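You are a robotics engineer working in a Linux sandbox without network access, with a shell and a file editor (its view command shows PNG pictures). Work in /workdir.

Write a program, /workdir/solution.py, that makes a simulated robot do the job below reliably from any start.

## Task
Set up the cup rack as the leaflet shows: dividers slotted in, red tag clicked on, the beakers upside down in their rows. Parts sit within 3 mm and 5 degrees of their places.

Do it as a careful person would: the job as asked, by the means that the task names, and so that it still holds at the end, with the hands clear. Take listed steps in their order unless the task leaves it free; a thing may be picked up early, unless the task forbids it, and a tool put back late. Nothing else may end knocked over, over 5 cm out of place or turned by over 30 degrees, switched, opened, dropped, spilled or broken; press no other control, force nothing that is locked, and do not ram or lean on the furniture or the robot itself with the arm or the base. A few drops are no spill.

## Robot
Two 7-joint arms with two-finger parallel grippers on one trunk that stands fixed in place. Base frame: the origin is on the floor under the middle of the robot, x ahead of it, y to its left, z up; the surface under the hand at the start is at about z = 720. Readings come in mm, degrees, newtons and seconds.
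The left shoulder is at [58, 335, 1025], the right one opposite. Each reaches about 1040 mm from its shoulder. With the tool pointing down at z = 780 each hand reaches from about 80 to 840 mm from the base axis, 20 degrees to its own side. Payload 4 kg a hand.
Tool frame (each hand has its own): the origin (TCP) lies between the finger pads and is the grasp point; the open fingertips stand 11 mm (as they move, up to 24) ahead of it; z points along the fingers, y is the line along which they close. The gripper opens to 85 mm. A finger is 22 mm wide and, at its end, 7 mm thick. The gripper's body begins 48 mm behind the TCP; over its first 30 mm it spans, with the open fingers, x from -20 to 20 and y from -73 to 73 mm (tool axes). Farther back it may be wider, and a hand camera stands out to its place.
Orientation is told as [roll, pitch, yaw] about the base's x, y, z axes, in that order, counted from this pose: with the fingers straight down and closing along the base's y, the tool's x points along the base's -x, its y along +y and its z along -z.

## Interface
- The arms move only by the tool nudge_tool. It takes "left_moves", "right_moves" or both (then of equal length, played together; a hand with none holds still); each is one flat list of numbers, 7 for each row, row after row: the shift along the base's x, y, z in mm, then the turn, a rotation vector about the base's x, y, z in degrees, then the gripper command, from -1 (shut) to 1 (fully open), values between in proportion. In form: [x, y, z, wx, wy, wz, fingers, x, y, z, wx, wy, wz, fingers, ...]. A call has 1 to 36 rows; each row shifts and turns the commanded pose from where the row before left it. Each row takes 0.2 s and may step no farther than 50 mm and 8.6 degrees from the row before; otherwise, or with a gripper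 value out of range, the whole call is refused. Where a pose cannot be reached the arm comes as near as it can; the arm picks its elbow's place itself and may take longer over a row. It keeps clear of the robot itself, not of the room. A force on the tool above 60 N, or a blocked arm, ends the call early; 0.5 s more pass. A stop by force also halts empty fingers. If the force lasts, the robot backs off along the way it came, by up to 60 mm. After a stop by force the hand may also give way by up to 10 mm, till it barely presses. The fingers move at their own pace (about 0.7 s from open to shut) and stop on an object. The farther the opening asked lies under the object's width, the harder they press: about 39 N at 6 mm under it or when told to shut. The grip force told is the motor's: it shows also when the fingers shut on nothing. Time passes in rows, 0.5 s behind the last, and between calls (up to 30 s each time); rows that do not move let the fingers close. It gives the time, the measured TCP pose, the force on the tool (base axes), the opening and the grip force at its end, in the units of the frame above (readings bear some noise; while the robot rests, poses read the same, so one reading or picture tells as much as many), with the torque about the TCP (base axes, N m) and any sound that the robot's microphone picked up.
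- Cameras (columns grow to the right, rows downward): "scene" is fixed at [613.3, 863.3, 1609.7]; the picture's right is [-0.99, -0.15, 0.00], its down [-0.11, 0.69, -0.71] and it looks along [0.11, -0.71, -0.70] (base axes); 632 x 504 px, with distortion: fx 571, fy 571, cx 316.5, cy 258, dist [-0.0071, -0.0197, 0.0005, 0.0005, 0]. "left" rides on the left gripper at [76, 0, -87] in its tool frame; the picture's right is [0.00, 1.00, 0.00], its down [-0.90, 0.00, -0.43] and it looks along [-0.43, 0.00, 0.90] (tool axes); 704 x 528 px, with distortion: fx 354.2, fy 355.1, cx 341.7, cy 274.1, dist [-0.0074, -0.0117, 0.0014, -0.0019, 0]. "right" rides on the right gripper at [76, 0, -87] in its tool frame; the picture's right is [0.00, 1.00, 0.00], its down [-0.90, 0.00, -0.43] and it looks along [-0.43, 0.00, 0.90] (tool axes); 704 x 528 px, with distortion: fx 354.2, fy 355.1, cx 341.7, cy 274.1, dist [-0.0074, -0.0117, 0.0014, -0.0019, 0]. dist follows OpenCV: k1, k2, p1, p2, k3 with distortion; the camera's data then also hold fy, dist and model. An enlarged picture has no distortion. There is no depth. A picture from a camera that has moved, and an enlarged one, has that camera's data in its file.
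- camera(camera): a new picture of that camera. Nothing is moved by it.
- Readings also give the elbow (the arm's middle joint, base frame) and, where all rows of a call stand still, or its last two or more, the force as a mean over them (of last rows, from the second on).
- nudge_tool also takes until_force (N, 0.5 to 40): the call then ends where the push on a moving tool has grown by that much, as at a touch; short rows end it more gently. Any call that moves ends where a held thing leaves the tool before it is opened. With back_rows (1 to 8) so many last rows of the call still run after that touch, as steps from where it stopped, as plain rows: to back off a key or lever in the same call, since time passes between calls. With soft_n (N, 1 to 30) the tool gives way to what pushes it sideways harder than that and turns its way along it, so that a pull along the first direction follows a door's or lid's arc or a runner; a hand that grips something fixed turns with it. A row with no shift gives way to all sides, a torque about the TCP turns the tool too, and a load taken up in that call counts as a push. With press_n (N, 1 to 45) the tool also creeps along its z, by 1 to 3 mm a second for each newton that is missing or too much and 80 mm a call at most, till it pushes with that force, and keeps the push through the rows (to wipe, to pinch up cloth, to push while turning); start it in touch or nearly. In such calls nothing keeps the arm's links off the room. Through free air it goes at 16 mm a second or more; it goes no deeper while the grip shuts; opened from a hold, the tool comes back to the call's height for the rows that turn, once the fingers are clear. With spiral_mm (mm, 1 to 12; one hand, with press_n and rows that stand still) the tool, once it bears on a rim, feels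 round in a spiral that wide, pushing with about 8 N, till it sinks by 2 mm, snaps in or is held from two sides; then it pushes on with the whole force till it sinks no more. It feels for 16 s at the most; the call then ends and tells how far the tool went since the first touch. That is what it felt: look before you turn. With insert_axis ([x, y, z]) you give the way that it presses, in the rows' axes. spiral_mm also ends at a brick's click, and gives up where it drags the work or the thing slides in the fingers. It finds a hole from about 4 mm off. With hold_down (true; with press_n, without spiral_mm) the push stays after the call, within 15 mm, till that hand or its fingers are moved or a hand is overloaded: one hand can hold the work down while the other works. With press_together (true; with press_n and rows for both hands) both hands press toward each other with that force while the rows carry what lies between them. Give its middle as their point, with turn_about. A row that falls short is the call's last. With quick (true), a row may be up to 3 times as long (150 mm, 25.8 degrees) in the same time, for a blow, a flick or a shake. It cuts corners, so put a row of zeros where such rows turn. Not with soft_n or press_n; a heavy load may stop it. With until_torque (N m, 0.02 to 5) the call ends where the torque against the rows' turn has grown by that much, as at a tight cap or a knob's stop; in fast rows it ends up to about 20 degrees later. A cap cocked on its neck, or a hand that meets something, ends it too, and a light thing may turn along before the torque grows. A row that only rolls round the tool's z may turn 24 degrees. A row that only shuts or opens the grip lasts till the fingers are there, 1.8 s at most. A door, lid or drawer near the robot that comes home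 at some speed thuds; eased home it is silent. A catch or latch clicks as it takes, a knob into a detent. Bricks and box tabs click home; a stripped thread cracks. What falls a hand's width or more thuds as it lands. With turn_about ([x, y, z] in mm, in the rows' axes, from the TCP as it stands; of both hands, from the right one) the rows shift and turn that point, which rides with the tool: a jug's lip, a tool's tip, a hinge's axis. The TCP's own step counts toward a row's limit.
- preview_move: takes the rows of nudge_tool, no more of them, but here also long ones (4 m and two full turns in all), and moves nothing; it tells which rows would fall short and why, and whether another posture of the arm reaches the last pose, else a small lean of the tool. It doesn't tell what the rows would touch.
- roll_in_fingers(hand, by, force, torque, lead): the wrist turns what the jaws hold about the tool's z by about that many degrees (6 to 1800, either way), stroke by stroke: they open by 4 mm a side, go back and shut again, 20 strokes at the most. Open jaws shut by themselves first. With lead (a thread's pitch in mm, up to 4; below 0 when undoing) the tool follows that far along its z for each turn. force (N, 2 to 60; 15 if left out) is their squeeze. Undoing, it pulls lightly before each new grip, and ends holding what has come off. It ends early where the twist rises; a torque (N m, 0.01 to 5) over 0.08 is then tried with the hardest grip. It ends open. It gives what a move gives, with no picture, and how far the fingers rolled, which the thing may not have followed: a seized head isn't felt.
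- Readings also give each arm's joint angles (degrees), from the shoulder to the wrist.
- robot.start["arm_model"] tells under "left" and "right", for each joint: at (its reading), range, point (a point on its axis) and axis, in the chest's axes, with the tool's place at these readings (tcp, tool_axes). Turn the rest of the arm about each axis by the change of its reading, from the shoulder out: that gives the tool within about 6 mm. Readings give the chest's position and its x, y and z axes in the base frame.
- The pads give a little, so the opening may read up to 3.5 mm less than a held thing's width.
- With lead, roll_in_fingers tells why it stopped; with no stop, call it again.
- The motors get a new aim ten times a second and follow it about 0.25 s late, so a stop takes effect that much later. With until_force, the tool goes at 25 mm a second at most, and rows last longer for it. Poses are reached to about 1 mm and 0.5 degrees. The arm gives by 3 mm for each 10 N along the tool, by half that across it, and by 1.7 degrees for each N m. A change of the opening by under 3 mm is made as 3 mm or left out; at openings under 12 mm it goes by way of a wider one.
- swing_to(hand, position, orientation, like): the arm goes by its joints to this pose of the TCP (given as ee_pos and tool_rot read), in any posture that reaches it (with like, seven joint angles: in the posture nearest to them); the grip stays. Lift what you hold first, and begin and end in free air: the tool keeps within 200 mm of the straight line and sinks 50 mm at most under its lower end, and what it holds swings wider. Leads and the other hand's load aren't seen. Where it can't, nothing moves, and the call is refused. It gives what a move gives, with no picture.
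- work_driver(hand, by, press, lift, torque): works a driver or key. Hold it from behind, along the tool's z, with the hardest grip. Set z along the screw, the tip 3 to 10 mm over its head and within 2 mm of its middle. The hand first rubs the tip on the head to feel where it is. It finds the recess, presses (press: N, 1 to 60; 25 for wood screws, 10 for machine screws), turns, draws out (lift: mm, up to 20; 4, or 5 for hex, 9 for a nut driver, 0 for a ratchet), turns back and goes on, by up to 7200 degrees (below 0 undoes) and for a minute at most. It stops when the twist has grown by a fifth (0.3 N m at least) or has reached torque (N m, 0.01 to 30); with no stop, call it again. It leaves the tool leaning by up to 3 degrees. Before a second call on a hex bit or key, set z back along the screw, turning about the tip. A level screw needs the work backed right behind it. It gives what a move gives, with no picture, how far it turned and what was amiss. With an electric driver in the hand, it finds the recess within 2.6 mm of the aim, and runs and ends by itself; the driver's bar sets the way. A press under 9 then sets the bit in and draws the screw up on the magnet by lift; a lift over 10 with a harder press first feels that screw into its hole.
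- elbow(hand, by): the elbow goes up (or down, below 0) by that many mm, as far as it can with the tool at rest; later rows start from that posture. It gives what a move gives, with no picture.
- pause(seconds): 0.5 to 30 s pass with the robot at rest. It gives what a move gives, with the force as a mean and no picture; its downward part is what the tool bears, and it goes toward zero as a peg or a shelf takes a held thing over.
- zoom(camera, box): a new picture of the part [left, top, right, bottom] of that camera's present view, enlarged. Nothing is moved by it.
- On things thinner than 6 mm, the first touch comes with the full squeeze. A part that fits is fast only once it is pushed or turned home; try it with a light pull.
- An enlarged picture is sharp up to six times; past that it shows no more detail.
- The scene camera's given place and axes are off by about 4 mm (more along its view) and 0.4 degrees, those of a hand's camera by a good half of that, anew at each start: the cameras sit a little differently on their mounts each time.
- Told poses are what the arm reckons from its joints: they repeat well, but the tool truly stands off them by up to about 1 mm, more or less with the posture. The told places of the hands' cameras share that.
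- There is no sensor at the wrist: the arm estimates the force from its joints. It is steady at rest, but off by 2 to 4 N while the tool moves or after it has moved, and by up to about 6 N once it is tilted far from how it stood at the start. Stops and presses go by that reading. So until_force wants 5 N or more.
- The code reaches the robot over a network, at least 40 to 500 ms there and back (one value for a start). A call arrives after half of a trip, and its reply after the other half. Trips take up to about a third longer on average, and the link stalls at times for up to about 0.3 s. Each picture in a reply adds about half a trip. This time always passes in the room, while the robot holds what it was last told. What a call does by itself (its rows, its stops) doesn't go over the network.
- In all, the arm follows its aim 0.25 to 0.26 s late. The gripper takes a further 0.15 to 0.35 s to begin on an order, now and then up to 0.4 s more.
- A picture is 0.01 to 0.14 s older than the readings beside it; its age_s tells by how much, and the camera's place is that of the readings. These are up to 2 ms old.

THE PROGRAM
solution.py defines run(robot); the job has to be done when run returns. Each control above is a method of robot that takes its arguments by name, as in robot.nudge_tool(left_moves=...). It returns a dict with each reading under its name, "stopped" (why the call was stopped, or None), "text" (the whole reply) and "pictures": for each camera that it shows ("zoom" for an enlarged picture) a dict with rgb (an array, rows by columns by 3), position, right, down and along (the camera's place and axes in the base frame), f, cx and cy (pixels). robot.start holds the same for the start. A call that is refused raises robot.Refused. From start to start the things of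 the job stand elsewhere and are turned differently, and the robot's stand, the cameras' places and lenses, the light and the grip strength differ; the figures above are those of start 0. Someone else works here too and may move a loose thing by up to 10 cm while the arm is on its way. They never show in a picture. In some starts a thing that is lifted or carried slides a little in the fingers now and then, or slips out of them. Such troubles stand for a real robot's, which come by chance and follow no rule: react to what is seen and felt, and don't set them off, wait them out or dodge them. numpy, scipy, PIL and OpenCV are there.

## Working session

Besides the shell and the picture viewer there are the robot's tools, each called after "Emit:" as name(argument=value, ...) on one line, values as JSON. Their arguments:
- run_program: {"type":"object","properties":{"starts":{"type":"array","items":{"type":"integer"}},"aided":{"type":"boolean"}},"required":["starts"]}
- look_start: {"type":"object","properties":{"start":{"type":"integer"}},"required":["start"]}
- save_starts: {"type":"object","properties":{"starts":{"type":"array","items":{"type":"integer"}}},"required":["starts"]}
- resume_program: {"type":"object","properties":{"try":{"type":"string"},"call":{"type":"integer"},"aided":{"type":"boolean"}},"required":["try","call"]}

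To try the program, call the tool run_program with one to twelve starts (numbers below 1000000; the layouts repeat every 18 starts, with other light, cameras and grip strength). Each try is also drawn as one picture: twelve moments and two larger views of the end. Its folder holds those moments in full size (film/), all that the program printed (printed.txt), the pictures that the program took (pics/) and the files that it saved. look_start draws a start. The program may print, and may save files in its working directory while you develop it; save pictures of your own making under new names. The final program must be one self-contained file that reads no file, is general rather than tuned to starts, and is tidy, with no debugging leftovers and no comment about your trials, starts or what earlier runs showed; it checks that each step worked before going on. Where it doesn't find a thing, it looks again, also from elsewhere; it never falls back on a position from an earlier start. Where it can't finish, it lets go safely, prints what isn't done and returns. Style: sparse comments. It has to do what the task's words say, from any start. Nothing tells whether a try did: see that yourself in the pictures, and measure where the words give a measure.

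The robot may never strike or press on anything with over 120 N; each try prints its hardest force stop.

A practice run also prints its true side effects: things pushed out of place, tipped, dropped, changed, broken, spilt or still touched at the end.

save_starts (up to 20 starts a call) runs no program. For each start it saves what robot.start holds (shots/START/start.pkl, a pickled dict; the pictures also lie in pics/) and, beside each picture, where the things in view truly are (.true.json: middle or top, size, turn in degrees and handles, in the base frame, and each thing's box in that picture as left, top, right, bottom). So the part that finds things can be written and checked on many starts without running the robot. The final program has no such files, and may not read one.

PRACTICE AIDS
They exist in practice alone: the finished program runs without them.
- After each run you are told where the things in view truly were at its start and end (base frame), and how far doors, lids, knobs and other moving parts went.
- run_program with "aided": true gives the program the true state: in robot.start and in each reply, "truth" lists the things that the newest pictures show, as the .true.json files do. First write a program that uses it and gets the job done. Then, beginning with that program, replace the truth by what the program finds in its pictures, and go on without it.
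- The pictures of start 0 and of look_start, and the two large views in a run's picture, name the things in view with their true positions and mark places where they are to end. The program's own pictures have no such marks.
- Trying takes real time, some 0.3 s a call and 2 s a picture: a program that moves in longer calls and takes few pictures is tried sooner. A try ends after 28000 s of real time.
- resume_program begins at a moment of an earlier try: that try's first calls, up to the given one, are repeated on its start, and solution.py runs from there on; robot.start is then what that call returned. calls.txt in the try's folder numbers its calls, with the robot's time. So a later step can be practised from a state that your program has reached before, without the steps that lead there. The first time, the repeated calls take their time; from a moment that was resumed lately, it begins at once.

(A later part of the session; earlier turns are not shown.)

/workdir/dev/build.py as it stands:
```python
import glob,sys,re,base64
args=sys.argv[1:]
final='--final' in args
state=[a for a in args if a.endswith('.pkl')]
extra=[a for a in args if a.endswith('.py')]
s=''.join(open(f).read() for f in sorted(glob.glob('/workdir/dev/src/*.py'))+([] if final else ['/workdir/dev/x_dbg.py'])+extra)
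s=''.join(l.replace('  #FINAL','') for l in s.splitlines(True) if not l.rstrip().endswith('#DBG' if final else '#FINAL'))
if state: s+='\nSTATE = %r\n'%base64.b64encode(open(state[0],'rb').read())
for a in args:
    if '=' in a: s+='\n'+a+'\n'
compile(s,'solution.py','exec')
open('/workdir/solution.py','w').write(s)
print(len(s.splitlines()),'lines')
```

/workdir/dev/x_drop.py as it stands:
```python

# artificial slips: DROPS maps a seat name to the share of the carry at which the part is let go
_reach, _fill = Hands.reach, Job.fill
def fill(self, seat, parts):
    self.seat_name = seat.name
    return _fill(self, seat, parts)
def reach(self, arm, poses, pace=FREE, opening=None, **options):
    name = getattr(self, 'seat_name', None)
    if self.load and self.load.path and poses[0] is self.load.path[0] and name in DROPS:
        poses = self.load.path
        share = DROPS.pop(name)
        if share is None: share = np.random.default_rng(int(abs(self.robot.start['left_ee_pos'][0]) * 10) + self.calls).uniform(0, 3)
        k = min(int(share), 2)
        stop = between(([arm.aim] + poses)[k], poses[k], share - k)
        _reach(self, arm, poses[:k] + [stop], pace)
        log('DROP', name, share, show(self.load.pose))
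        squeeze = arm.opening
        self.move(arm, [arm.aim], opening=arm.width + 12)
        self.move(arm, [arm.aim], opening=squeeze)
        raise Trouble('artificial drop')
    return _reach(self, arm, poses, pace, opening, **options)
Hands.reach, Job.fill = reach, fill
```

Emit:
run_program(starts=[442,443,444,445,446,447,448,449,450,451,452,453], aided=true)

```text
start 442: the program ran to its end; ended at 458 s after 201 calls; force stops 0; side effects: none; picture: runs/068_start442/film.png
truly, at the start (base frame, mm): cup rack middle [717.0, -116.0, 747.0], turned -90.0 degrees; long divider middle [731.0, 269.0, 747.0], turned 179.0 degrees; long divider middle [731.0, 231.0, 747.0], turned 179.0 degrees; short divider middle [766.0, 190.0, 747.0], turned 179.0 degrees; short divider middle [766.0, 150.0, 747.0], turned 179.0 degrees; short divider middle [765.0, 110.0, 747.0], turned 179.0 degrees; espresso beaker middle [617.0, -406.0, 763.0], turned 0.0 degrees; espresso beaker middle [617.0, -332.0, 763.0], turned 0.0 degrees; espresso beaker middle [763.0, -480.0, 763.0], turned 0.0 degrees; espresso beaker middle [617.0, -480.0, 763.0], turned 0.0 degrees; espresso beaker middle [836.0, -406.0, 763.0], turned 0.0 degrees; espresso beaker middle [836.0, -332.0, 763.0], turned 0.0 degrees; espresso beaker middle [763.0, -406.0, 763.0], turned 0.0 degrees; espresso beaker middle [763.0, -332.0, 763.0], turned 0.0 degrees; espresso beaker middle [690.0, -406.0, 763.0], turned 0.0 degrees; espresso beaker middle [690.0, -332.0, 763.0], turned 0.0 degrees
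truly, at the end (base frame, mm): cup rack middle [716.0, -116.0, 747.0], turned -90.0 degrees; long divider middle [690.0, -116.0, 749.0], turned -90.0 degrees; long divider middle [759.0, -116.0, 749.0], turned -90.0 degrees; short divider middle [725.0, -184.0, 749.0], turned 180.0 degrees; short divider middle [724.0, -116.0, 749.0], turned -180.0 degrees; short divider middle [724.0, -48.0, 749.0], turned 180.0 degrees; espresso beaker middle [617.0, -406.0, 763.0], turned 0.0 degrees; espresso beaker middle [617.0, -332.0, 763.0], turned 0.0 degrees; espresso beaker middle [763.0, -480.0, 763.0], turned 0.0 degrees; espresso beaker middle [617.0, -480.0, 763.0], turned 0.0 degrees; espresso beaker middle [836.0, -406.0, 763.0], turned 0.0 degrees; espresso beaker middle [836.0, -332.0, 763.0], turned 0.0 degrees; espresso beaker middle [763.0, -406.0, 763.0], turned 0.0 degrees; espresso beaker middle [763.0, -332.0, 763.0], turned 0.0 degrees; espresso beaker middle [690.0, -406.0, 763.0], turned 0.0 degrees; espresso beaker middle [690.0, -332.0, 763.0], turned 0.0 degrees
front long divider: artificial drop
right short divider: artificial drop
left short divider: artificial drop
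not done: red tag, brown beaker 1, brown beaker 2, brown beaker 3, brown beaker 4, green beaker 1, green beaker 2, green beaker 3, green beaker 4, white beaker 1, white beaker 2, white beaker 3, white beaker 4

start 443: the program ran to its end; ended at 567 s after 222 calls; force stops 0; side effects: none; picture: runs/068_start443/film.png
truly, at the start (base frame, mm): cup rack middle [717.0, -116.0, 747.0], turned -90.0 degrees; long divider middle [727.0, 256.0, 747.0], turned 180.0 degrees; long divider middle [727.0, 218.0, 747.0], turned 180.0 degrees; short divider middle [763.0, 178.0, 747.0], turned 180.0 degrees; short divider middle [763.0, 138.0, 747.0], turned 180.0 degrees; short divider middle [763.0, 98.0, 747.0], turned 180.0 degrees; espresso beaker middle [617.0, -406.0, 763.0], turned 0.0 degrees; espresso beaker middle [617.0, -332.0, 763.0], turned 0.0 degrees; espresso beaker middle [763.0, -480.0, 763.0], turned 0.0 degrees; espresso beaker middle [617.0, -480.0, 763.0], turned 0.0 degrees; espresso beaker middle [836.0, -406.0, 763.0], turned 0.0 degrees; espresso beaker middle [836.0, -332.0, 763.0], turned 0.0 degrees; espresso beaker middle [763.0, -406.0, 763.0], turned 0.0 degrees; espresso beaker middle [763.0, -332.0, 763.0], turned 0.0 degrees; espresso beaker middle [690.0, -406.0, 763.0], turned 0.0 degrees; espresso beaker middle [690.0, -332.0, 763.0], turned 0.0 degrees
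truly, at the end (base frame, mm): cup rack middle [716.0, -116.0, 747.0], turned -90.0 degrees; long divider middle [690.0, -116.0, 749.0], turned 90.0 degrees; long divider middle [760.0, -116.0, 749.0], turned -90.0 degrees; short divider middle [725.0, -47.0, 749.0], turned -180.0 degrees; short divider middle [726.0, -116.0, 749.0], turned -180.0 degrees; short divider middle [725.0, -185.0, 749.0], turned -180.0 degrees; espresso beaker middle [617.0, -406.0, 763.0], turned 0.0 degrees; espresso beaker middle [617.0, -332.0, 763.0], turned 0.0 degrees; espresso beaker middle [763.0, -480.0, 763.0], turned 0.0 degrees; espresso beaker middle [617.0, -480.0, 763.0], turned 0.0 degrees; espresso beaker middle [836.0, -406.0, 763.0], turned 0.0 degrees; espresso beaker middle [836.0, -332.0, 763.0], turned 0.0 degrees; espresso beaker middle [763.0, -406.0, 763.0], turned 0.0 degrees; espresso beaker middle [763.0, -332.0, 763.0], turned 0.0 degrees; espresso beaker middle [690.0, -406.0, 763.0], turned 0.0 degrees; espresso beaker middle [690.0, -332.0, 763.0], turned 0.0 degrees
front long divider: artificial drop
right short divider: artificial drop
left short divider: artificial drop
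left short divider: the left hand did not arrive (out of reach)
not done: red tag, brown beaker 1, brown beaker 2, brown beaker 3, brown beaker 4, green beaker 1, green beaker 2, green beaker 3, green beaker 4, white beaker 1, white beaker 2, white beaker 3, white beaker 4

start 444: the program ran to its end; ended at 434 s after 195 calls; force stops 0; side effects: none; picture: runs/068_start444/film.png
truly, at the start (base frame, mm): 
truly, at the end (base frame, mm): 
front long divider: artificial drop
front long divider: the left hand did not arrive (stopped in row 4 (left hand): the held thing left the tool; the commanded pose is now the measured one)
right short divider: artificial drop
left short divider: artificial drop
not done: red tag, brown beaker 1, brown beaker 2, brown beaker 3, brown beaker 4, green beaker 1, green beaker 2, green beaker 3, green beaker 4, white beaker 1, white beaker 2, white beaker 3, white beaker 4

start 445: the program ran to its end; ended at 396 s after 179 calls; force stops 0; side effects: none; picture: runs/068_start445/film.png
truly, at the start (base frame, mm): 
truly, at the end (base frame, mm): 
front long divider: artificial drop
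right short divider: artificial drop
left short divider: artificial drop
not done: red tag, brown beaker 1, brown beaker 2, brown beaker 3, brown beaker 4, green beaker 1, green beaker 2, green beaker 3, green beaker 4, white beaker 1, white beaker 2, white beaker 3, white beaker 4

start 446: the program ran to its end; ended at 484 s after 197 calls; force stops 0; side effects: none; picture: runs/068_start446/film.png
truly, at the start (base frame, mm): cup rack middle [713.0, -55.0, 747.0], turned -91.0 degrees; long divider middle [727.0, 306.0, 747.0], turned 180.0 degrees; long divider middle [727.0, 268.0, 747.0], turned 180.0 degrees; short divider middle [763.0, 228.0, 747.0], turned 180.0 degrees; short divider middle [763.0, 188.0, 747.0], turned 180.0 degrees; short divider middle [763.0, 148.0, 747.0], turned 180.0 degrees; espresso beaker middle [617.0, -356.0, 763.0], turned 0.0 degrees; espresso beaker middle [617.0, -282.0, 763.0], turned 0.0 degrees; espresso beaker middle [763.0, -430.0, 763.0], turned 0.0 degrees; espresso beaker middle [617.0, -430.0, 763.0], turned 0.0 degrees; espresso beaker middle [836.0, -356.0, 763.0], turned 0.0 degrees; espresso beaker middle [836.0, -282.0, 763.0], turned 0.0 degrees; espresso beaker middle [763.0, -356.0, 763.0], turned 0.0 degrees; espresso beaker middle [763.0, -282.0, 763.0], turned 0.0 degrees; espresso beaker middle [690.0, -356.0, 763.0], turned 0.0 degrees; espresso beaker middle [690.0, -282.0, 763.0], turned 0.0 degrees
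truly, at the end (base frame, mm): cup rack middle [713.0, -54.0, 747.0], turned -91.0 degrees; long divider middle [686.0, -53.0, 749.0], turned -91.0 degrees; long divider middle [755.0, -55.0, 749.0], turned 89.0 degrees; short divider middle [722.0, 15.0, 749.0], turned 179.0 degrees; short divider middle [721.0, -54.0, 749.0], turned 179.0 degrees; short divider middle [720.0, -123.0, 749.0], turned 179.0 degrees; espresso beaker middle [617.0, -356.0, 763.0], turned 0.0 degrees; espresso beaker middle [617.0, -282.0, 763.0], turned 0.0 degrees; espresso beaker middle [763.0, -430.0, 763.0], turned 0.0 degrees; espresso beaker middle [617.0, -430.0, 763.0], turned 0.0 degrees; espresso beaker middle [836.0, -356.0, 763.0], turned 0.0 degrees; espresso beaker middle [836.0, -282.0, 763.0], turned 0.0 degrees; espresso beaker middle [763.0, -356.0, 763.0], turned 0.0 degrees; espresso beaker middle [763.0, -282.0, 763.0], turned 0.0 degrees; espresso beaker middle [690.0, -356.0, 763.0], turned 0.0 degrees; espresso beaker middle [690.0, -282.0, 763.0], turned 0.0 degrees
front long divider: artificial drop
right short divider: artificial drop
left short divider: artificial drop
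not done: red tag, brown beaker 1, brown beaker 2, brown beaker 3, brown beaker 4, green beaker 1, green beaker 2, green beaker 3, green beaker 4, white beaker 1, white beaker 2, white beaker 3, white beaker 4

start 447: the program ran to its end; ended at 462 s after 180 calls; force stops 0; side effects: none; picture: runs/068_start447/film.png
truly, at the start (base frame, mm): 
truly, at the end (base frame, mm): 
front long divider: artificial drop
right short divider: artificial drop
left short divider: artificial drop
not done: red tag, brown beaker 1, brown beaker 2, brown beaker 3, brown beaker 4, green beaker 1, green beaker 2, green beaker 3, green beaker 4, white beaker 1, white beaker 2, white beaker 3, white beaker 4

start 448: the program ran to its end; ended at 482 s after 198 calls; force stops 0; side effects: none; picture: runs/068_start448/film.png
truly, at the start (base frame, mm): 
truly, at the end (base frame, mm): 
front long divider: artificial drop
right short divider: artificial drop
left short divider: artificial drop
not done: red tag, brown beaker 1, brown beaker 2, brown beaker 3, brown beaker 4, green beaker 1, green beaker 2, green beaker 3, green beaker 4, white beaker 1, white beaker 2, white beaker 3, white beaker 4

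start 449: the program ran to its end; ended at 328 s after 157 calls; force stops 0; side effects: rack long0 on the floor; picture: runs/068_start449/film.png
truly, at the start (base frame, mm): cup rack middle [717.0, -116.0, 747.0], turned -90.0 degrees; long divider middle [744.0, 254.0, 747.0], turned 168.0 degrees; long divider middle [736.0, 217.0, 747.0], turned 168.0 degrees; short divider middle [763.0, 171.0, 747.0], turned 168.0 degrees; short divider middle [755.0, 131.0, 747.0], turned 168.0 degrees; short divider middle [746.0, 92.0, 747.0], turned 168.0 degrees; espresso beaker middle [617.0, -406.0, 763.0], turned 0.0 degrees; espresso beaker middle [617.0, -332.0, 763.0], turned 0.0 degrees; espresso beaker middle [763.0, -480.0, 763.0], turned 0.0 degrees; espresso beaker middle [617.0, -480.0, 763.0], turned 0.0 degrees; espresso beaker middle [836.0, -406.0, 763.0], turned 0.0 degrees; espresso beaker middle [836.0, -332.0, 763.0], turned 0.0 degrees; espresso beaker middle [763.0, -406.0, 763.0], turned 0.0 degrees; espresso beaker middle [763.0, -332.0, 763.0], turned 0.0 degrees; espresso beaker middle [690.0, -406.0, 763.0], turned 0.0 degrees; espresso beaker middle [690.0, -332.0, 763.0], turned 0.0 degrees
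truly, at the end (base frame, mm): cup rack middle [717.0, -116.0, 747.0], turned -90.0 degrees; long divider middle [770.0, 735.0, 1.0], turned 4.0 degrees; long divider middle [760.0, -115.0, 749.0], turned 90.0 degrees; short divider middle [765.0, 170.0, 756.0], turned 169.0 degrees; short divider middle [755.0, 131.0, 747.0], turned 168.0 degrees; short divider middle [746.0, 92.0, 747.0], turned 168.0 degrees; espresso beaker middle [617.0, -406.0, 763.0], turned 0.0 degrees; espresso beaker middle [617.0, -332.0, 763.0], turned 0.0 degrees; espresso beaker middle [763.0, -480.0, 763.0], turned 0.0 degrees; espresso beaker middle [617.0, -480.0, 763.0], turned 0.0 degrees; espresso beaker middle [836.0, -406.0, 763.0], turned 0.0 degrees; espresso beaker middle [836.0, -332.0, 763.0], turned 0.0 degrees; espresso beaker middle [763.0, -406.0, 763.0], turned 0.0 degrees; espresso beaker middle [763.0, -332.0, 763.0], turned 0.0 degrees; espresso beaker middle [690.0, -406.0, 763.0], turned 0.0 degrees; espresso beaker middle [690.0, -332.0, 763.0], turned 0.0 degrees
front long divider: artificial drop
front long divider: the left hand did not arrive (stopped in row 1 (left hand): the held thing left the tool; the commanded pose is now the measured one)
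front long divider: the left hand did not arrive (stopped in row 5 (left hand): the held thing left the tool; the commanded pose is now the measured one)
front long divider: it was not found
front long divider: it was not found
stopped: the front long divider could not be put in
Traceback
not done: front long divider, right short divider, middle short divider, left short divider, red tag, brown beaker 1, brown beaker 2, brown beaker 3, brown beaker 4, green beaker 1, green beaker 2, green beaker 3, green beaker 4, white beaker 1, white beaker 2, white beaker 3, white beaker 4

start 450: the program ran to its end; ended at 470 s after 196 calls; force stops 0; side effects: none; picture: runs/068_start450/film.png
truly, at the start (base frame, mm): 
truly, at the end (base frame, mm): 
front long divider: artificial drop
right short divider: artificial drop
left short divider: artificial drop
not done: red tag, brown beaker 1, brown beaker 2, brown beaker 3, brown beaker 4, green beaker 1, green beaker 2, green beaker 3, green beaker 4, white beaker 1, white beaker 2, white beaker 3, white beaker 4

start 451: the program ran to its end; ended at 409 s after 184 calls; force stops 0; side effects: none; picture: runs/068_start451/film.png
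truly, at the start (base frame, mm): 
truly, at the end (base frame, mm): 
front long divider: artificial drop
right short divider: artificial drop
left short divider: artificial drop
not done: red tag, brown beaker 1, brown beaker 2, brown beaker 3, brown beaker 4, green beaker 1, green beaker 2, green beaker 3, green beaker 4, white beaker 1, white beaker 2, white beaker 3, white beaker 4

start 452: the program ran to its end; ended at 860 s after 307 calls; force stops 0; side effects: none; picture: runs/068_start452/film.png
truly, at the start (base frame, mm): cup rack middle [717.0, -16.0, 747.0], turned -90.0 degrees; long divider middle [715.0, 361.0, 747.0], turned -175.0 degrees; long divider middle [718.0, 323.0, 747.0], turned -175.0 degrees; short divider middle [757.0, 286.0, 747.0], turned -175.0 degrees; short divider middle [761.0, 247.0, 747.0], turned -175.0 degrees; short divider middle [764.0, 207.0, 747.0], turned -175.0 degrees; espresso beaker middle [617.0, -306.0, 763.0], turned 0.0 degrees; espresso beaker middle [617.0, -232.0, 763.0], turned 0.0 degrees; espresso beaker middle [763.0, -380.0, 763.0], turned 0.0 degrees; espresso beaker middle [617.0, -380.0, 763.0], turned 0.0 degrees; espresso beaker middle [836.0, -306.0, 763.0], turned 0.0 degrees; espresso beaker middle [836.0, -232.0, 763.0], turned 0.0 degrees; espresso beaker middle [763.0, -306.0, 763.0], turned 0.0 degrees; espresso beaker middle [763.0, -232.0, 763.0], turned 0.0 degrees; espresso beaker middle [690.0, -306.0, 763.0], turned 0.0 degrees; espresso beaker middle [690.0, -232.0, 763.0], turned 0.0 degrees
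truly, at the end (base frame, mm): cup rack middle [715.0, -22.0, 747.0], turned -89.0 degrees; long divider middle [758.0, -21.0, 749.0], turned 91.0 degrees; long divider middle [689.0, -22.0, 749.0], turned 91.0 degrees; short divider middle [722.0, 48.0, 749.0], turned 1.0 degrees; short divider middle [723.0, -21.0, 749.0], turned -179.0 degrees; short divider middle [725.0, -91.0, 749.0], turned -179.0 degrees; espresso beaker middle [617.0, -306.0, 763.0], turned 0.0 degrees; espresso beaker middle [617.0, -232.0, 763.0], turned 0.0 degrees; espresso beaker middle [763.0, -380.0, 763.0], turned 0.0 degrees; espresso beaker middle [617.0, -380.0, 763.0], turned 0.0 degrees; espresso beaker middle [836.0, -306.0, 763.0], turned 0.0 degrees; espresso beaker middle [836.0, -232.0, 763.0], turned 0.0 degrees; espresso beaker middle [763.0, -306.0, 763.0], turned 0.0 degrees; espresso beaker middle [763.0, -232.0, 763.0], turned 0.0 degrees; espresso beaker middle [690.0, -306.0, 763.0], turned 0.0 degrees; espresso beaker middle [690.0, -232.0, 763.0], turned 0.0 degrees
front long divider: artificial drop
right short divider: artificial drop
left short divider: artificial drop
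left short divider: it had to be freed first
left short divider: it had to be freed first
left short divider: it had to be freed first
not done: red tag, brown beaker 1, brown beaker 2, brown beaker 3, brown beaker 4, green beaker 1, green beaker 2, green beaker 3, green beaker 4, white beaker 1, white beaker 2, white beaker 3, white beaker 4

start 453: the program ran to its end; ended at 556 s after 216 calls; force stops 0; side effects: none; picture: runs/068_start453/film.png
truly, at the start (base frame, mm): 
truly, at the end (base frame, mm): 
front long divider: artificial drop
right short divider: artificial drop
right short divider: it had to be freed first
left short divider: artificial drop
not done: red tag, brown beaker 1, brown beaker 2, brown beaker 3, brown beaker 4, green beaker 1, green beaker 2, green beaker 3, green beaker 4, white beaker 1, white beaker 2, white beaker 3, white beaker 4
```

```bash
cd /workdir && awk '/^DROP/{f=1} f' runs/068_start449/log.txt | grep -v "study\|^     \[\|side view\|shares\|noted" | sed 's/ q \[[^]]*\]//' | cut -c1-210 | head -64
```

```text
DROP front long divider 0.9095667217401486 [745.79, 253.7, 812.95] ypr [-11.93, 0.1, -0.0]
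  #41 83.5 move left 1 rows to [705.4 263.1 835.6] off [ 0.2 -0.4 -0.4] 0.21 w 14.8 F [-0.3 -0.1 -0.3]   
  #42 84.7 move left 1 rows to [705.4 263.1 835.6] off [ 0.2 -0.4 -0.4] 0.21 w 0.0 F [-0.2 -0.1 -0.4]   
TROUBLE front long divider: artificial drop
CHECKPOINT 42
  #43 85.8 move left 1 rows to [705.4 263.1 835.6] off [ 0.2 -0.3 -0.4] 0.21 w 20.1 F [-0.2 -0.1 -0.4]   
  #44 87.0 move left 3 rows to [705.4 263.1 865.6] off [ 0.  -0.9 -0.7] 0.23 w 20.1 F [-0.7  1.5 -2.1]   
  #45 87.8 move left 1 rows to [705.4 263.1 875.6] off [-0.1 -0.5 -1.2] 0.21 w 20.1 F [-1.   0.6 -1.6]   
  #46 90.6 move right 11 rows to [ 677.5 -131.8 1035.5] off [ 0.7  0.1 -1. ] 0.42 w 85.1 F [-1.9 -2.1 -0.7]   
  rack [725.81, -112.89, 719.23] ypr [-89.85, 0.15, 0.44] share 0.92
  #48 95.5 move left 4 rows to [ 699.3  185.8 1024.7] off [-0.2 -1.4 -0.5] 0.54 w 85.1 F [-0.4  0.8 -0.4]   
  tray [727.35, 175.25, 719.27] ypr [168.05, 0.0, -0.0] [727.92, 175.73, 718.49] ypr [168.17, 0.0, -0.0] 0.9122807017543859
  #50 99.3 move right 11 rows to [ 485.4 -488.6  980. ] off [-0.4  1.2 -1.2] 0.16 w 85.1 F [-0.8 -0.3 -1. ]   
  #51 100.8 move left 5 rows to [731.9 259.2 847.7] off [-0.3  0.3 -0.1] 0.20 w 20.1 F [-0.7  0.4 -0.3]   
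take long left cost 4.9 [741.99, 257.0, 746.75] ypr [-12.06, -0.0, -0.0] -> [740.85, 255.47, 746.78] ypr [-12.07, -0.0, -0.0] share 1.00 hold [-10.35, 0.0, 22.85] ypr [0.0, -25.0, 180.0] 3
  #53 102.0 move left 2 rows to [730.7 257.6 799.6] off [ 0.2 -0.8 -0.4] 0.16 w 20.1 F [-1.   1.7  0.1]   
  #54 104.0 move left 7 rows to [730.6 258.3 769.6] off [ 0.3  0.  -0.7] 0.19 w 20.1 F [-1.   0.5  1.3] {'until_force': 8}  
  #55 105.3 move left 1 rows to [730.6 258.3 769.6] off [ 0.4 -1.2 -0.7] 0.19 w 2.7 F [-0.9  1.1  0.5]   
  gripped at 105.3
  #56 106.8 move left 4 rows to [730.7 257.6 784.6] off [-0.1 -0.5 -1. ] 0.19 w 2.7 F [ 0.4  0.9 -1.5] {'until_force': 25}  
  #57 107.9 move left 3 rows to [730.7 257.6 840.9] off [ 0.6 -1.2 -0.1] 0.18 w 0.0 F [-0.3  1.1 -0.8]   
  #58 108.4 move left 16 rows to [ 690.9 -102.8  840.9] off [ 40.2 359.4  -0.7] 78.01 w 0.0 F [ 0.3  1.4 -0.7]  stopped in row 1 (left hand): the held thing left the tool; the commanded pose is now the measured
TROUBLE front long divider: the left hand did not arrive (stopped in row 1 (left hand): the held thing left the tool; the commanded pose is now the measured one)
CHECKPOINT 58
  #59 109.5 move left 1 rows to [731.1 256.6 840.2] off [ 0.1 -0.1 -0.2] 0.10 w 20.1 F [ 0.1  0.4 -0.3]   
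  #60 110.7 move left 3 rows to [731.1 256.7 870.2] off [ 0.1 -0.3  0. ] 0.10 w 20.1 F [-1.9  0.9 -0.7]   
  #61 111.5 move left 1 rows to [731.1 256.7 880.2] off [-0.3 -0.1  0.1] 0.10 w 20.1 F [-1.5  1.9 -2. ]   
  #62 115.1 move right 11 rows to [ 676.7 -129.3 1036. ] off [0.4 0.1 1.1] 0.32 w 85.1 F [-0.4 -0.9 -1.1]   
  rack [724.51, -113.41, 718.61] ypr [-89.83, 0.03, 0.34] share 0.91
  #64 120.3 move left 5 rows to [ 699.3  185.8 1024.7] off [-0.4  0.3  0.6] 0.22 w 84.7 F [-0.4  1.6 -1.2]   
  tray [727.92, 175.73, 718.49] ypr [168.17, 0.0, -0.0] [727.77, 174.71, 717.92] ypr [168.13, 0.0, 0.0] 0.8313953488372093
  #66 127.4 move right 13 rows to [625.1  21.8 907.5] off [ 0.3  1.3 -0.3] 0.30 w 85.1 F [ 0.2 -1.9 -0.9]   
  #68 132.2 move left 4 rows to [761.7 290.7 912.8] off [ 0.4 -0.6  0.6] 0.29 w 85.1 F [-0.6 -0.3  1.2]   
  #70 140.3 move right 12 rows to [675.8 163.8 910.2] off [ 0.   1.3 -1.1] 0.41 w 85.1 F [-1.9 -1.  -0.1]   
found long [735.87, 248.87, 740.53] ypr [-29.74, -0.37, 76.42] stray mouth 60.17251297327747
  #72 170.1 move right 18 rows to [ 485.4 -488.6  980. ] off [-0.5  0.9 -0.1] 0.23 w 85.1 F [-1.  -0.4 -0.6]   
  #73 171.7 move left 5 rows to [766.  231.6 847.7] off [ 0.4 -0.8  0.6] 0.21 w 55.1 F [-0.6  1.8 -0.1]   
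  #74 172.6 move right 1 rows to [ 485.4 -488.6  980. ] off [-0.2  1.4 -0.3] 0.14 w 85.1 F [-1.5 -0.6  0. ]   
take long left cost 9.4 [735.87, 248.87, 740.53] ypr [-29.74, -0.37, 76.42] -> [737.69, 248.18, 740.61] ypr [-29.92, -0.37, 76.42] share 0.97 hold [34.87, 17.05, 4.12] ypr [28.93, -6.67, 101.86] 41.529794067788
  #76 173.9 move left 2 rows to [767.8 230.8 788.4] off [ 0.3 -0.3 -0.6] 0.24 w 55.1 F [-0.7  1.5  0.7]   
  #77 175.8 move left 7 rows to [768.1 230.8 757.3] off [-0.  -0.2  0.3] 0.24 w 54.7 F [-0.4  2.3  0.4] {'until_force': 8}  
  #78 177.0 move left 1 rows to [768.1 230.8 757.3] off [-0.1 -0.6  0.4] 0.33 w 41.4 F [-0.9  1.1  0.4]   
  gripped at 177.0
  #79 179.8 move left 11 rows to [767.8 230.8 808.4] off [ 0.4 -0.2 -0.3] 0.24 w 41.4 F [-0.4  0.5 -0.8] {'until_force': 25}  
  #80 181.9 move left 8 rows to [ 767.8  230.8 1000.4] off [0.6 0.4 0.3] 0.32 w 41.4 F [-1.5  0.4 -2.5]   
  #81 182.7 move left 1 rows to [ 766.   231.6 1000.4] off [ 0.4 -0.9  0.4] 0.34 w 41.4 F [ 0.   0.5 -1.6]   
  #82 183.5 move right 1 rows to [ 485.4 -488.6  980. ] off [-0.2  1.4 -0.3] 0.14 w 85.1 F [-1.6 -0.6  0. ]   
hand over [655.88, -85.06, 1022.48] ypr [-3.01, 9.37, 36.94] [-48.55, 0.0, 22.38] ypr [0.0, -35.0, 180.0]
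  #83 188.0 move left 14 rows to [ 693.4  -76.7 1029.9] off [ 53.8 225.1 -21. ] 36.68 w 29.6 F [-0.8  1.6 -1.4]  stopped in row 5 (left hand): the held thing left the tool; the commanded pose is now the measure
  hand over failed: the left hand did not arrive (stopped in row 5 (left hand): the held thing left the tool; the commanded pose is now the measured one)
TROUBLE front long divider: the left hand did not arrive (stopped in row 5 (left hand): the held thing left the tool; the commanded pose is now the measured one)
CHECKPOINT 83
  #84 189.2 move left 1 rows to [ 747.2  148.4 1008.9] off [ 0.   0.3 -0.2] 0.00 w 54.3 F [-0.7  1.3 -0.9]   
  #85 190.3 move left 3 rows to [ 747.1  154.6 1038.3] off [-0.5  0.5 -0.1] 0.00 w 54.3 F [ 0.1  0.1 -1.6]   
  #86 191.1 move left 1 rows to [ 747.1  154.6 1048.3] off [-0.4  0.2 -0.5] 0.00 w 54.3 F [-0.4 -0.1 -1.9]   
  #87 194.1 move right 11 rows to [ 675.4 -129.8 1035.3] off [ 0.4  1.9 -1.7] 0.44 w 85.1 F [-1.1 -1.5 -0.4]   
  rack [724.67, -113.55, 718.98] ypr [-89.88, 0.08, 0.29] share 0.90
  #89 198.5 move left 3 rows to [ 699.3  185.8 1024.7] off [-0.2 -0.2  0.2] 0.20 w 85.1 F [ 0.6  0.4 -0.1]   
  tray [727.77, 174.71, 717.92] ypr [168.13, 0.0, 0.0] [727.48, 176.42, 717.74] ypr [168.2, 0.0, 0.0] 0.8837209302325582
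  #91 203.1 move left 6 rows to [688.3 303.8 910.4] off [ 0.4  1.9 -0.8] 0.13 w 85.1 F [-0.6  0.4  0.3]   
  #93 209.4 move left 3 rows to [645.9 230.5 910.4] off [ 0.3 -0.3  0.2] 0.44 w 85.1 F [-0.3  2.1 -0.2]   
  #95 213.9 move left 4 rows to [673.  225.5 986.2] off [ 0.6  0.8 -0.7] 0.01 w 85.1 F [-1.   1.6 -0.2]   
  #97 215.5 move left 3 rows to [636.1 105.6 985.8] off [-0.   0.6  0.2] 0.50 w 85.1 F [-0.1  0.3  0.2]   
  #99 217.2 move right 3 rows to [ 616.  -131.5  985.4] off [-0.1  1.  -0.3] 0.32 w 85.1 F [ 0.5 -1.2 -0.9]   
```

View /workdir/runs/068_start449/film.png

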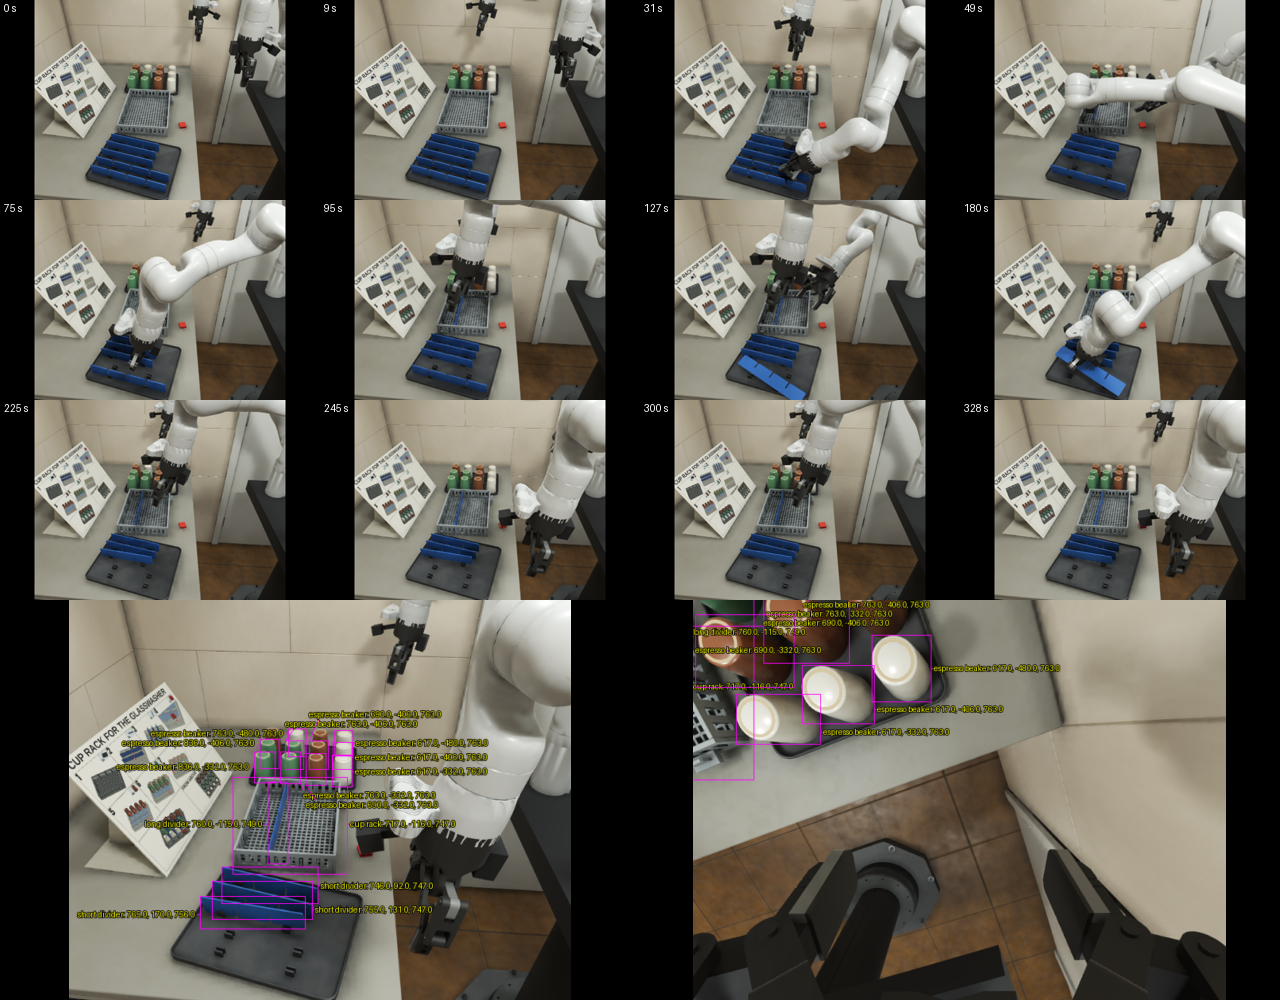

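```bash
cd /workdir && python3 dev/build.py dev/x_drop.py 'DROPS={"red tag":None,"brown beaker 3":None,"green beaker 2":None,"white beaker 3":None}'
```

```text
2657 lines
```

Emit:
run_program(starts=[454,455,456,457,458,459], aided=true)

```text
start 454: the program ran to its end; ended at 1232 s after 577 calls; force stops 0; side effects: none; picture: runs/069_start454/film.png
truly, at the start (base frame, mm): 
truly, at the end (base frame, mm): cup rack middle [716.0, 34.0, 747.0], turned -90.0 degrees; long divider middle [759.0, 35.0, 749.0], turned 90.0 degrees; long divider middle [690.0, 35.0, 749.0], turned 90.0 degrees; short divider middle [725.0, 103.0, 749.0], turned 180.0 degrees; short divider middle [724.0, 35.0, 749.0], turned 180.0 degrees; short divider middle [724.0, -34.0, 749.0], turned 180.0 degrees; espresso beaker middle [656.0, 1.0, 765.0], turned 100.0 degrees; espresso beaker middle [655.0, -68.0, 765.0], turned 0.0 degrees; espresso beaker middle [657.0, 138.0, 765.0], turned 15.0 degrees; espresso beaker middle [656.0, 71.0, 765.0], turned 31.0 degrees; espresso beaker middle [725.0, 137.0, 765.0], turned 17.0 degrees; espresso beaker middle [726.0, 69.0, 765.0], turned -155.0 degrees; espresso beaker middle [724.0, -1.0, 765.0], turned 5.0 degrees; espresso beaker middle [725.0, -69.0, 765.0], turned 50.0 degrees; espresso beaker middle [795.0, 1.0, 765.0], turned -41.0 degrees; espresso beaker middle [794.0, 70.0, 765.0], turned 32.0 degrees
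red tag: artificial drop
red tag: the left hand did not arrive (stopped in row 3 (left hand): the held thing left the tool; the commanded pose is now the measured one)
brown beaker 3: artificial drop
green beaker 2: artificial drop
white beaker 3: artificial drop
the rack is set up

start 455: the program ran to its end; ended at 984 s after 494 calls; force stops 0; side effects: none; picture: runs/069_start455/film.png
truly, at the start (base frame, mm): 
truly, at the end (base frame, mm): cup rack middle [716.0, -16.0, 747.0], turned -90.0 degrees; long divider middle [690.0, -16.0, 749.0], turned 90.0 degrees; long divider middle [759.0, -16.0, 749.0], turned 90.0 degrees; short divider middle [724.0, 53.0, 749.0], turned 180.0 degrees; short divider middle [725.0, -16.0, 749.0], turned 180.0 degrees; short divider middle [724.0, -86.0, 749.0], turned 180.0 degrees; espresso beaker middle [657.0, -49.0, 765.0], turned 27.0 degrees; espresso beaker middle [657.0, 20.0, 765.0], turned 28.0 degrees; espresso beaker middle [656.0, 87.0, 765.0], turned 27.0 degrees; espresso beaker middle [656.0, -118.0, 765.0], turned 27.0 degrees; espresso beaker middle [723.0, -119.0, 765.0], turned 57.0 degrees; espresso beaker middle [724.0, -50.0, 765.0], turned 27.0 degrees; espresso beaker middle [726.0, 87.0, 765.0], turned 28.0 degrees; espresso beaker middle [724.0, 18.0, 765.0], turned 64.0 degrees; espresso beaker middle [794.0, -119.0, 765.0], turned 14.0 degrees; espresso beaker middle [793.0, 88.0, 765.0], turned -31.0 degrees
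red tag: artificial drop
brown beaker 3: artificial drop
green beaker 2: artificial drop
white beaker 3: artificial drop
the rack is set up

start 456: the program ran to its end; ended at 1214 s after 556 calls; force stops 0; side effects: none; picture: runs/069_start456/film.png
truly, at the start (base frame, mm): 
truly, at the end (base frame, mm): cup rack middle [705.0, -6.0, 747.0], turned -87.0 degrees; long divider middle [748.0, -4.0, 749.0], turned 93.0 degrees; long divider middle [679.0, -8.0, 749.0], turned 93.0 degrees; short divider middle [710.0, 63.0, 749.0], turned -177.0 degrees; short divider middle [713.0, -6.0, 749.0], turned -177.0 degrees; short divider middle [717.0, -75.0, 749.0], turned -177.0 degrees; espresso beaker middle [646.0, -44.0, 765.0], turned 32.0 degrees; espresso beaker middle [644.0, 26.0, 765.0], turned 32.0 degrees; espresso beaker middle [639.0, 95.0, 765.0], turned 32.0 degrees; espresso beaker middle [650.0, -112.0, 765.0], turned 32.0 degrees; espresso beaker middle [708.0, 97.0, 765.0], turned 32.0 degrees; espresso beaker middle [719.0, -109.0, 765.0], turned 47.0 degrees; espresso beaker middle [716.0, -39.0, 765.0], turned 33.0 degrees; espresso beaker middle [712.0, 30.0, 765.0], turned -83.0 degrees; espresso beaker middle [789.0, -105.0, 765.0], turned 17.0 degrees; espresso beaker middle [778.0, 100.0, 765.0], turned 32.0 degrees
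red tag: the fingers did not close on it
red tag: artificial drop
brown beaker 3: artificial drop
green beaker 2: artificial drop
white beaker 3: artificial drop
the rack is set up

start 457: the program ran to its end; ended at 696 s after 300 calls; force stops 0; side effects: rack tag on the floor; picture: runs/069_start457/film.png
truly, at the start (base frame, mm): 
truly, at the end (base frame, mm): 
right short divider: the right hand did not arrive (stopped in row 3 (right hand): the held thing left the tool; the commanded pose is now the measured one)
red tag: the right hand did not arrive (stopped in row 17 (right hand): the held thing left the tool; the commanded pose is now the measured one)
red tag: artificial drop
red tag: it was not found
red tag: it was not found
red tag: it was not found
stopped: the red tag could not be put in
Traceback
not done: red tag, brown beaker 1, brown beaker 2, brown beaker 3, brown beaker 4, green beaker 1, green beaker 2, green beaker 3, green beaker 4, white beaker 1, white beaker 2, white beaker 3, white beaker 4

start 458: the program ran to its end; ended at 1110 s after 473 calls; force stops 0; side effects: none; picture: runs/069_start458/film.png
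truly, at the start (base frame, mm): cup rack middle [717.0, -16.0, 747.0], turned -90.0 degrees; long divider middle [727.0, 356.0, 747.0], turned 180.0 degrees; long divider middle [727.0, 318.0, 747.0], turned 180.0 degrees; short divider middle [763.0, 278.0, 747.0], turned 180.0 degrees; short divider middle [763.0, 238.0, 747.0], turned 180.0 degrees; short divider middle [763.0, 198.0, 747.0], turned 180.0 degrees; espresso beaker middle [617.0, -306.0, 763.0], turned 0.0 degrees; espresso beaker middle [617.0, -232.0, 763.0], turned 0.0 degrees; espresso beaker middle [763.0, -380.0, 763.0], turned 0.0 degrees; espresso beaker middle [617.0, -380.0, 763.0], turned 0.0 degrees; espresso beaker middle [836.0, -306.0, 763.0], turned 0.0 degrees; espresso beaker middle [836.0, -232.0, 763.0], turned 0.0 degrees; espresso beaker middle [763.0, -306.0, 763.0], turned 0.0 degrees; espresso beaker middle [763.0, -232.0, 763.0], turned 0.0 degrees; espresso beaker middle [690.0, -306.0, 763.0], turned 0.0 degrees; espresso beaker middle [690.0, -232.0, 763.0], turned 0.0 degrees
truly, at the end (base frame, mm): cup rack middle [716.0, -15.0, 747.0], turned -90.0 degrees; long divider middle [759.0, -15.0, 749.0], turned 90.0 degrees; long divider middle [689.0, -15.0, 749.0], turned 90.0 degrees; short divider middle [725.0, 53.0, 749.0], turned -180.0 degrees; short divider middle [724.0, -15.0, 749.0], turned -180.0 degrees; short divider middle [724.0, -84.0, 749.0], turned 180.0 degrees; espresso beaker middle [655.0, -49.0, 765.0], turned 30.0 degrees; espresso beaker middle [655.0, -119.0, 765.0], turned 15.0 degrees; espresso beaker middle [654.0, 88.0, 765.0], turned 30.0 degrees; espresso beaker middle [655.0, 20.0, 765.0], turned 30.0 degrees; espresso beaker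 middle [724.0, -118.0, 765.0], turned 60.0 degrees; espresso beaker middle [725.0, -49.0, 765.0], turned 30.0 degrees; espresso beaker middle [724.0, 88.0, 765.0], turned 30.0 degrees; espresso beaker middle [724.0, 19.0, 765.0], turned 14.0 degrees; espresso beaker middle [792.0, -49.0, 765.0], turned 93.0 degrees; espresso beaker middle [793.0, 20.0, 765.0], turned 30.0 degrees
red tag: artificial drop
solution.py:2358: UserWarning: Gimbal lock detected. Setting third angle to zero since it is not possible to uniquely determine all angles.
  tag = self.find("tag")
solution.py:2023: UserWarning: Gimbal lock detected. Setting third angle to zero since it is not possible to uniquely determine all angles.
  return self.take(transfers(self.world, self.arms, part, goals, choices))
brown beaker 3: artificial drop
green beaker 2: artificial drop
white beaker 3: artificial drop
the rack is set up

start 459: the program ran to its end; ended at 1110 s after 578 calls; force stops 0; side effects: none; picture: runs/069_start459/film.png
truly, at the start (base frame, mm): cup rack middle [682.0, -116.0, 747.0], turned -90.0 degrees; long divider middle [723.0, 253.0, 747.0], turned -178.0 degrees; long divider middle [725.0, 215.0, 747.0], turned -178.0 degrees; short divider middle [762.0, 176.0, 747.0], turned -178.0 degrees; short divider middle [764.0, 136.0, 747.0], turned -178.0 degrees; short divider middle [765.0, 96.0, 747.0], turned -178.0 degrees; espresso beaker middle [617.0, -406.0, 763.0], turned 0.0 degrees; espresso beaker middle [617.0, -332.0, 763.0], turned 0.0 degrees; espresso beaker middle [763.0, -480.0, 763.0], turned 0.0 degrees; espresso beaker middle [617.0, -480.0, 763.0], turned 0.0 degrees; espresso beaker middle [836.0, -406.0, 763.0], turned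 0.0 degrees; espresso beaker middle [836.0, -332.0, 763.0], turned 0.0 degrees; espresso beaker middle [763.0, -406.0, 763.0], turned 0.0 degrees; espresso beaker middle [763.0, -332.0, 763.0], turned 0.0 degrees; espresso beaker middle [690.0, -406.0, 763.0], turned 0.0 degrees; espresso beaker middle [690.0, -332.0, 763.0], turned 0.0 degrees
truly, at the end (base frame, mm): cup rack middle [680.0, -115.0, 747.0], turned -90.0 degrees; long divider middle [654.0, -115.0, 749.0], turned 90.0 degrees; long divider middle [724.0, -115.0, 749.0], turned 90.0 degrees; short divider middle [689.0, -47.0, 749.0], turned -180.0 degrees; short divider middle [689.0, -115.0, 749.0], turned -180.0 degrees; short divider middle [689.0, -184.0, 749.0], turned -180.0 degrees; espresso beaker middle [619.0, -80.0, 765.0], turned 45.0 degrees; espresso beaker middle [621.0, -12.0, 765.0], turned 31.0 degrees; espresso beaker middle [621.0, -220.0, 765.0], turned 31.0 degrees; espresso beaker middle [620.0, -149.0, 765.0], turned -25.0 degrees; espresso beaker middle [689.0, -219.0, 765.0], turned 1.0 degrees; espresso beaker middle [690.0, -149.0, 765.0], turned 30.0 degrees; espresso beaker middle [689.0, -81.0, 765.0], turned 31.0 degrees; espresso beaker middle [688.0, -12.0, 765.0], turned 31.0 degrees; espresso beaker middle [758.0, -80.0, 765.0], turned 30.0 degrees; espresso beaker middle [758.0, -13.0, 765.0], turned 30.0 degrees
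red tag: artificial drop
brown beaker 3: artificial drop
green beaker 2: artificial drop
white beaker 3: artificial drop
the rack is set up
```

```bash
cd /workdir && grep -n "DROP\|TROUBLE\|found tag\|take tag\|effort \|left the tool" runs/069_start457/log.txt | sed 's/ q \[[^]]*\]//' | cut -c1-230; grep -B7 -A3 "^DROP" runs/069_start457/log.txt | sed 's/ q \[[^]]*\]//' | cut -c1-170; grep -h "^TRUE" runs/069*/log.txt
```

```text
76:  #57 126.1 move right 3 rows to [ 753.4 -310.9  840.7] off [ 0.6  1.  -0.3] 0.23 w 0.0 F [1.7 0.5 0.5]  stopped in row 3 (right hand): the held thing left the tool; the commanded pose is now the measured one 
77:TROUBLE right short divider: the right hand did not arrive (stopped in row 3 (right hand): the held thing left the tool; the commanded pose is now the measured one)
204:found tag [522.96, -261.92, 726.0] ypr [89.39, -0.0, 90.0]  mouth 179.39432823682276
205:effort inf
211:take tag right cost 13.6 [522.96, -261.92, 726.0] ypr [89.39, -0.0, 90.0] -> [521.41, -260.36, 726.23] ypr [89.54, -0.0, 90.0] share 0.99 hold [0.0, 24.0, 0.0] ypr [180.0, 0.0, -90.0] 30.0
218:  #162 398.5 move right 24 rows to [ 523.  -261.9  845. ] off [-0.1  0.3 -0.8] 41.87 w 19.9 F [ 2.8  1.5 -0.5]  stopped in row 17 (right hand): the held thing left the tool; the commanded pose is now the measured one heard: th
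219:TROUBLE red tag: the right hand did not arrive (stopped in row 17 (right hand): the held thing left the tool; the commanded pose is now the measured one)
231:found tag [523.19, -268.44, 726.0] ypr [-178.78, 0.0, 90.0]  mouth -88.7752348220422
232:effort 10.052291359703634
239:take tag left cost 10.1 [523.19, -268.44, 726.0] ypr [-178.78, 0.0, 90.0] -> [524.44, -269.2, 726.33] ypr [-178.95, 0.0, 90.0] share 1.00 hold [-0.0, 20.7, 14.88] ypr [90.0, 48.0, 180.0] 30
247:DROP red tag 2.7181340954356035 [445.9, -403.07, 834.8] ypr [59.21, 12.75, 8.13]
250:TROUBLE red tag: artificial drop
283:TROUBLE red tag: it was not found
310:TROUBLE red tag: it was not found
335:TROUBLE red tag: it was not found
  #175 431.4 move left 2 rows to [ 524.2 -254.3  777. ] off [ 0.9 -0.4  0.5] 0.92 w 39.1 F [ 0.1 -1.7 -1.6]   
  #176 433.5 move left 7 rows to [ 523.5 -254.   747. ] off [ 1.  -1.   1.1] 0.78 w 39.1 F [ 0.9 -1.2 -0.3] {'until_force': 8}  
  #177 434.9 move left 1 rows to [ 523.5 -254.   747. ] off [ 0.8 -1.2  0.8] 0.78 w 30.0 F [ 1.1 -1.5 -0.9]   
  gripped at 434.9
  #178 436.4 move left 4 rows to [ 524.2 -254.3  762. ] off [ 0.7 -1.8  1.1] 0.78 w 30.0 F [ 1.6 -0.9 -0.3] {'until_force': 25}  
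  #179 443.1 move left 26 rows to [ 430.8 -390.3  852.8] off [ 1.1 -2.5  2.7] 1.26 w 30.0 F [ 0.7 -0.8 -2.7]   
  #180 444.3 move left 1 rows to [ 430.8 -390.3  852.8] off [ 0.4  0.2 -1.5] 0.59 w 30.0 F [ 1.5 -0.4 -2. ]   
DROP red tag 2.7181340954356035 [445.9, -403.07, 834.8] ypr [59.21, 12.75, 8.13]
  #181 445.8 move left 1 rows to [ 430.8 -390.3  852.8] off [ 0.2  0.  -1.2] 0.59 w 42.4 F [ 1.3 -0.4 -2.1]   
  #182 447.2 move left 1 rows to [ 430.8 -390.3  852.8] off [ 0.2  0.  -1.2] 0.59 w 20.3 F [ 1.2 -0.2 -1.9]   heard: thud, thud, thud, thud
TROUBLE red tag: artificial drop
TRUE 67.8 1.3 2.2 67.6 1.3 1.4 1.3 1.4 1.2 1.2 0.9 0.4
TRUE 0.7 69.4 68.4 0.8 1.8 0.5 0.8 1.7 0.8 2.4 2.4 1.8
TRUE 1.4 68.0 68.1 1.6 0.4 1.6 1.7 0.4 1.2 1.7 0.3 0.9
TRUE 68.3 0.7 1.4 69.3 0.3 0.3 1.0 0.7 1.2 0.8 0.8 0.4
TRUE 1.5 0.5 68.1 69.3 0.8 0.3 1.1 0.4 1.3 1.3 0.9 1.3
```

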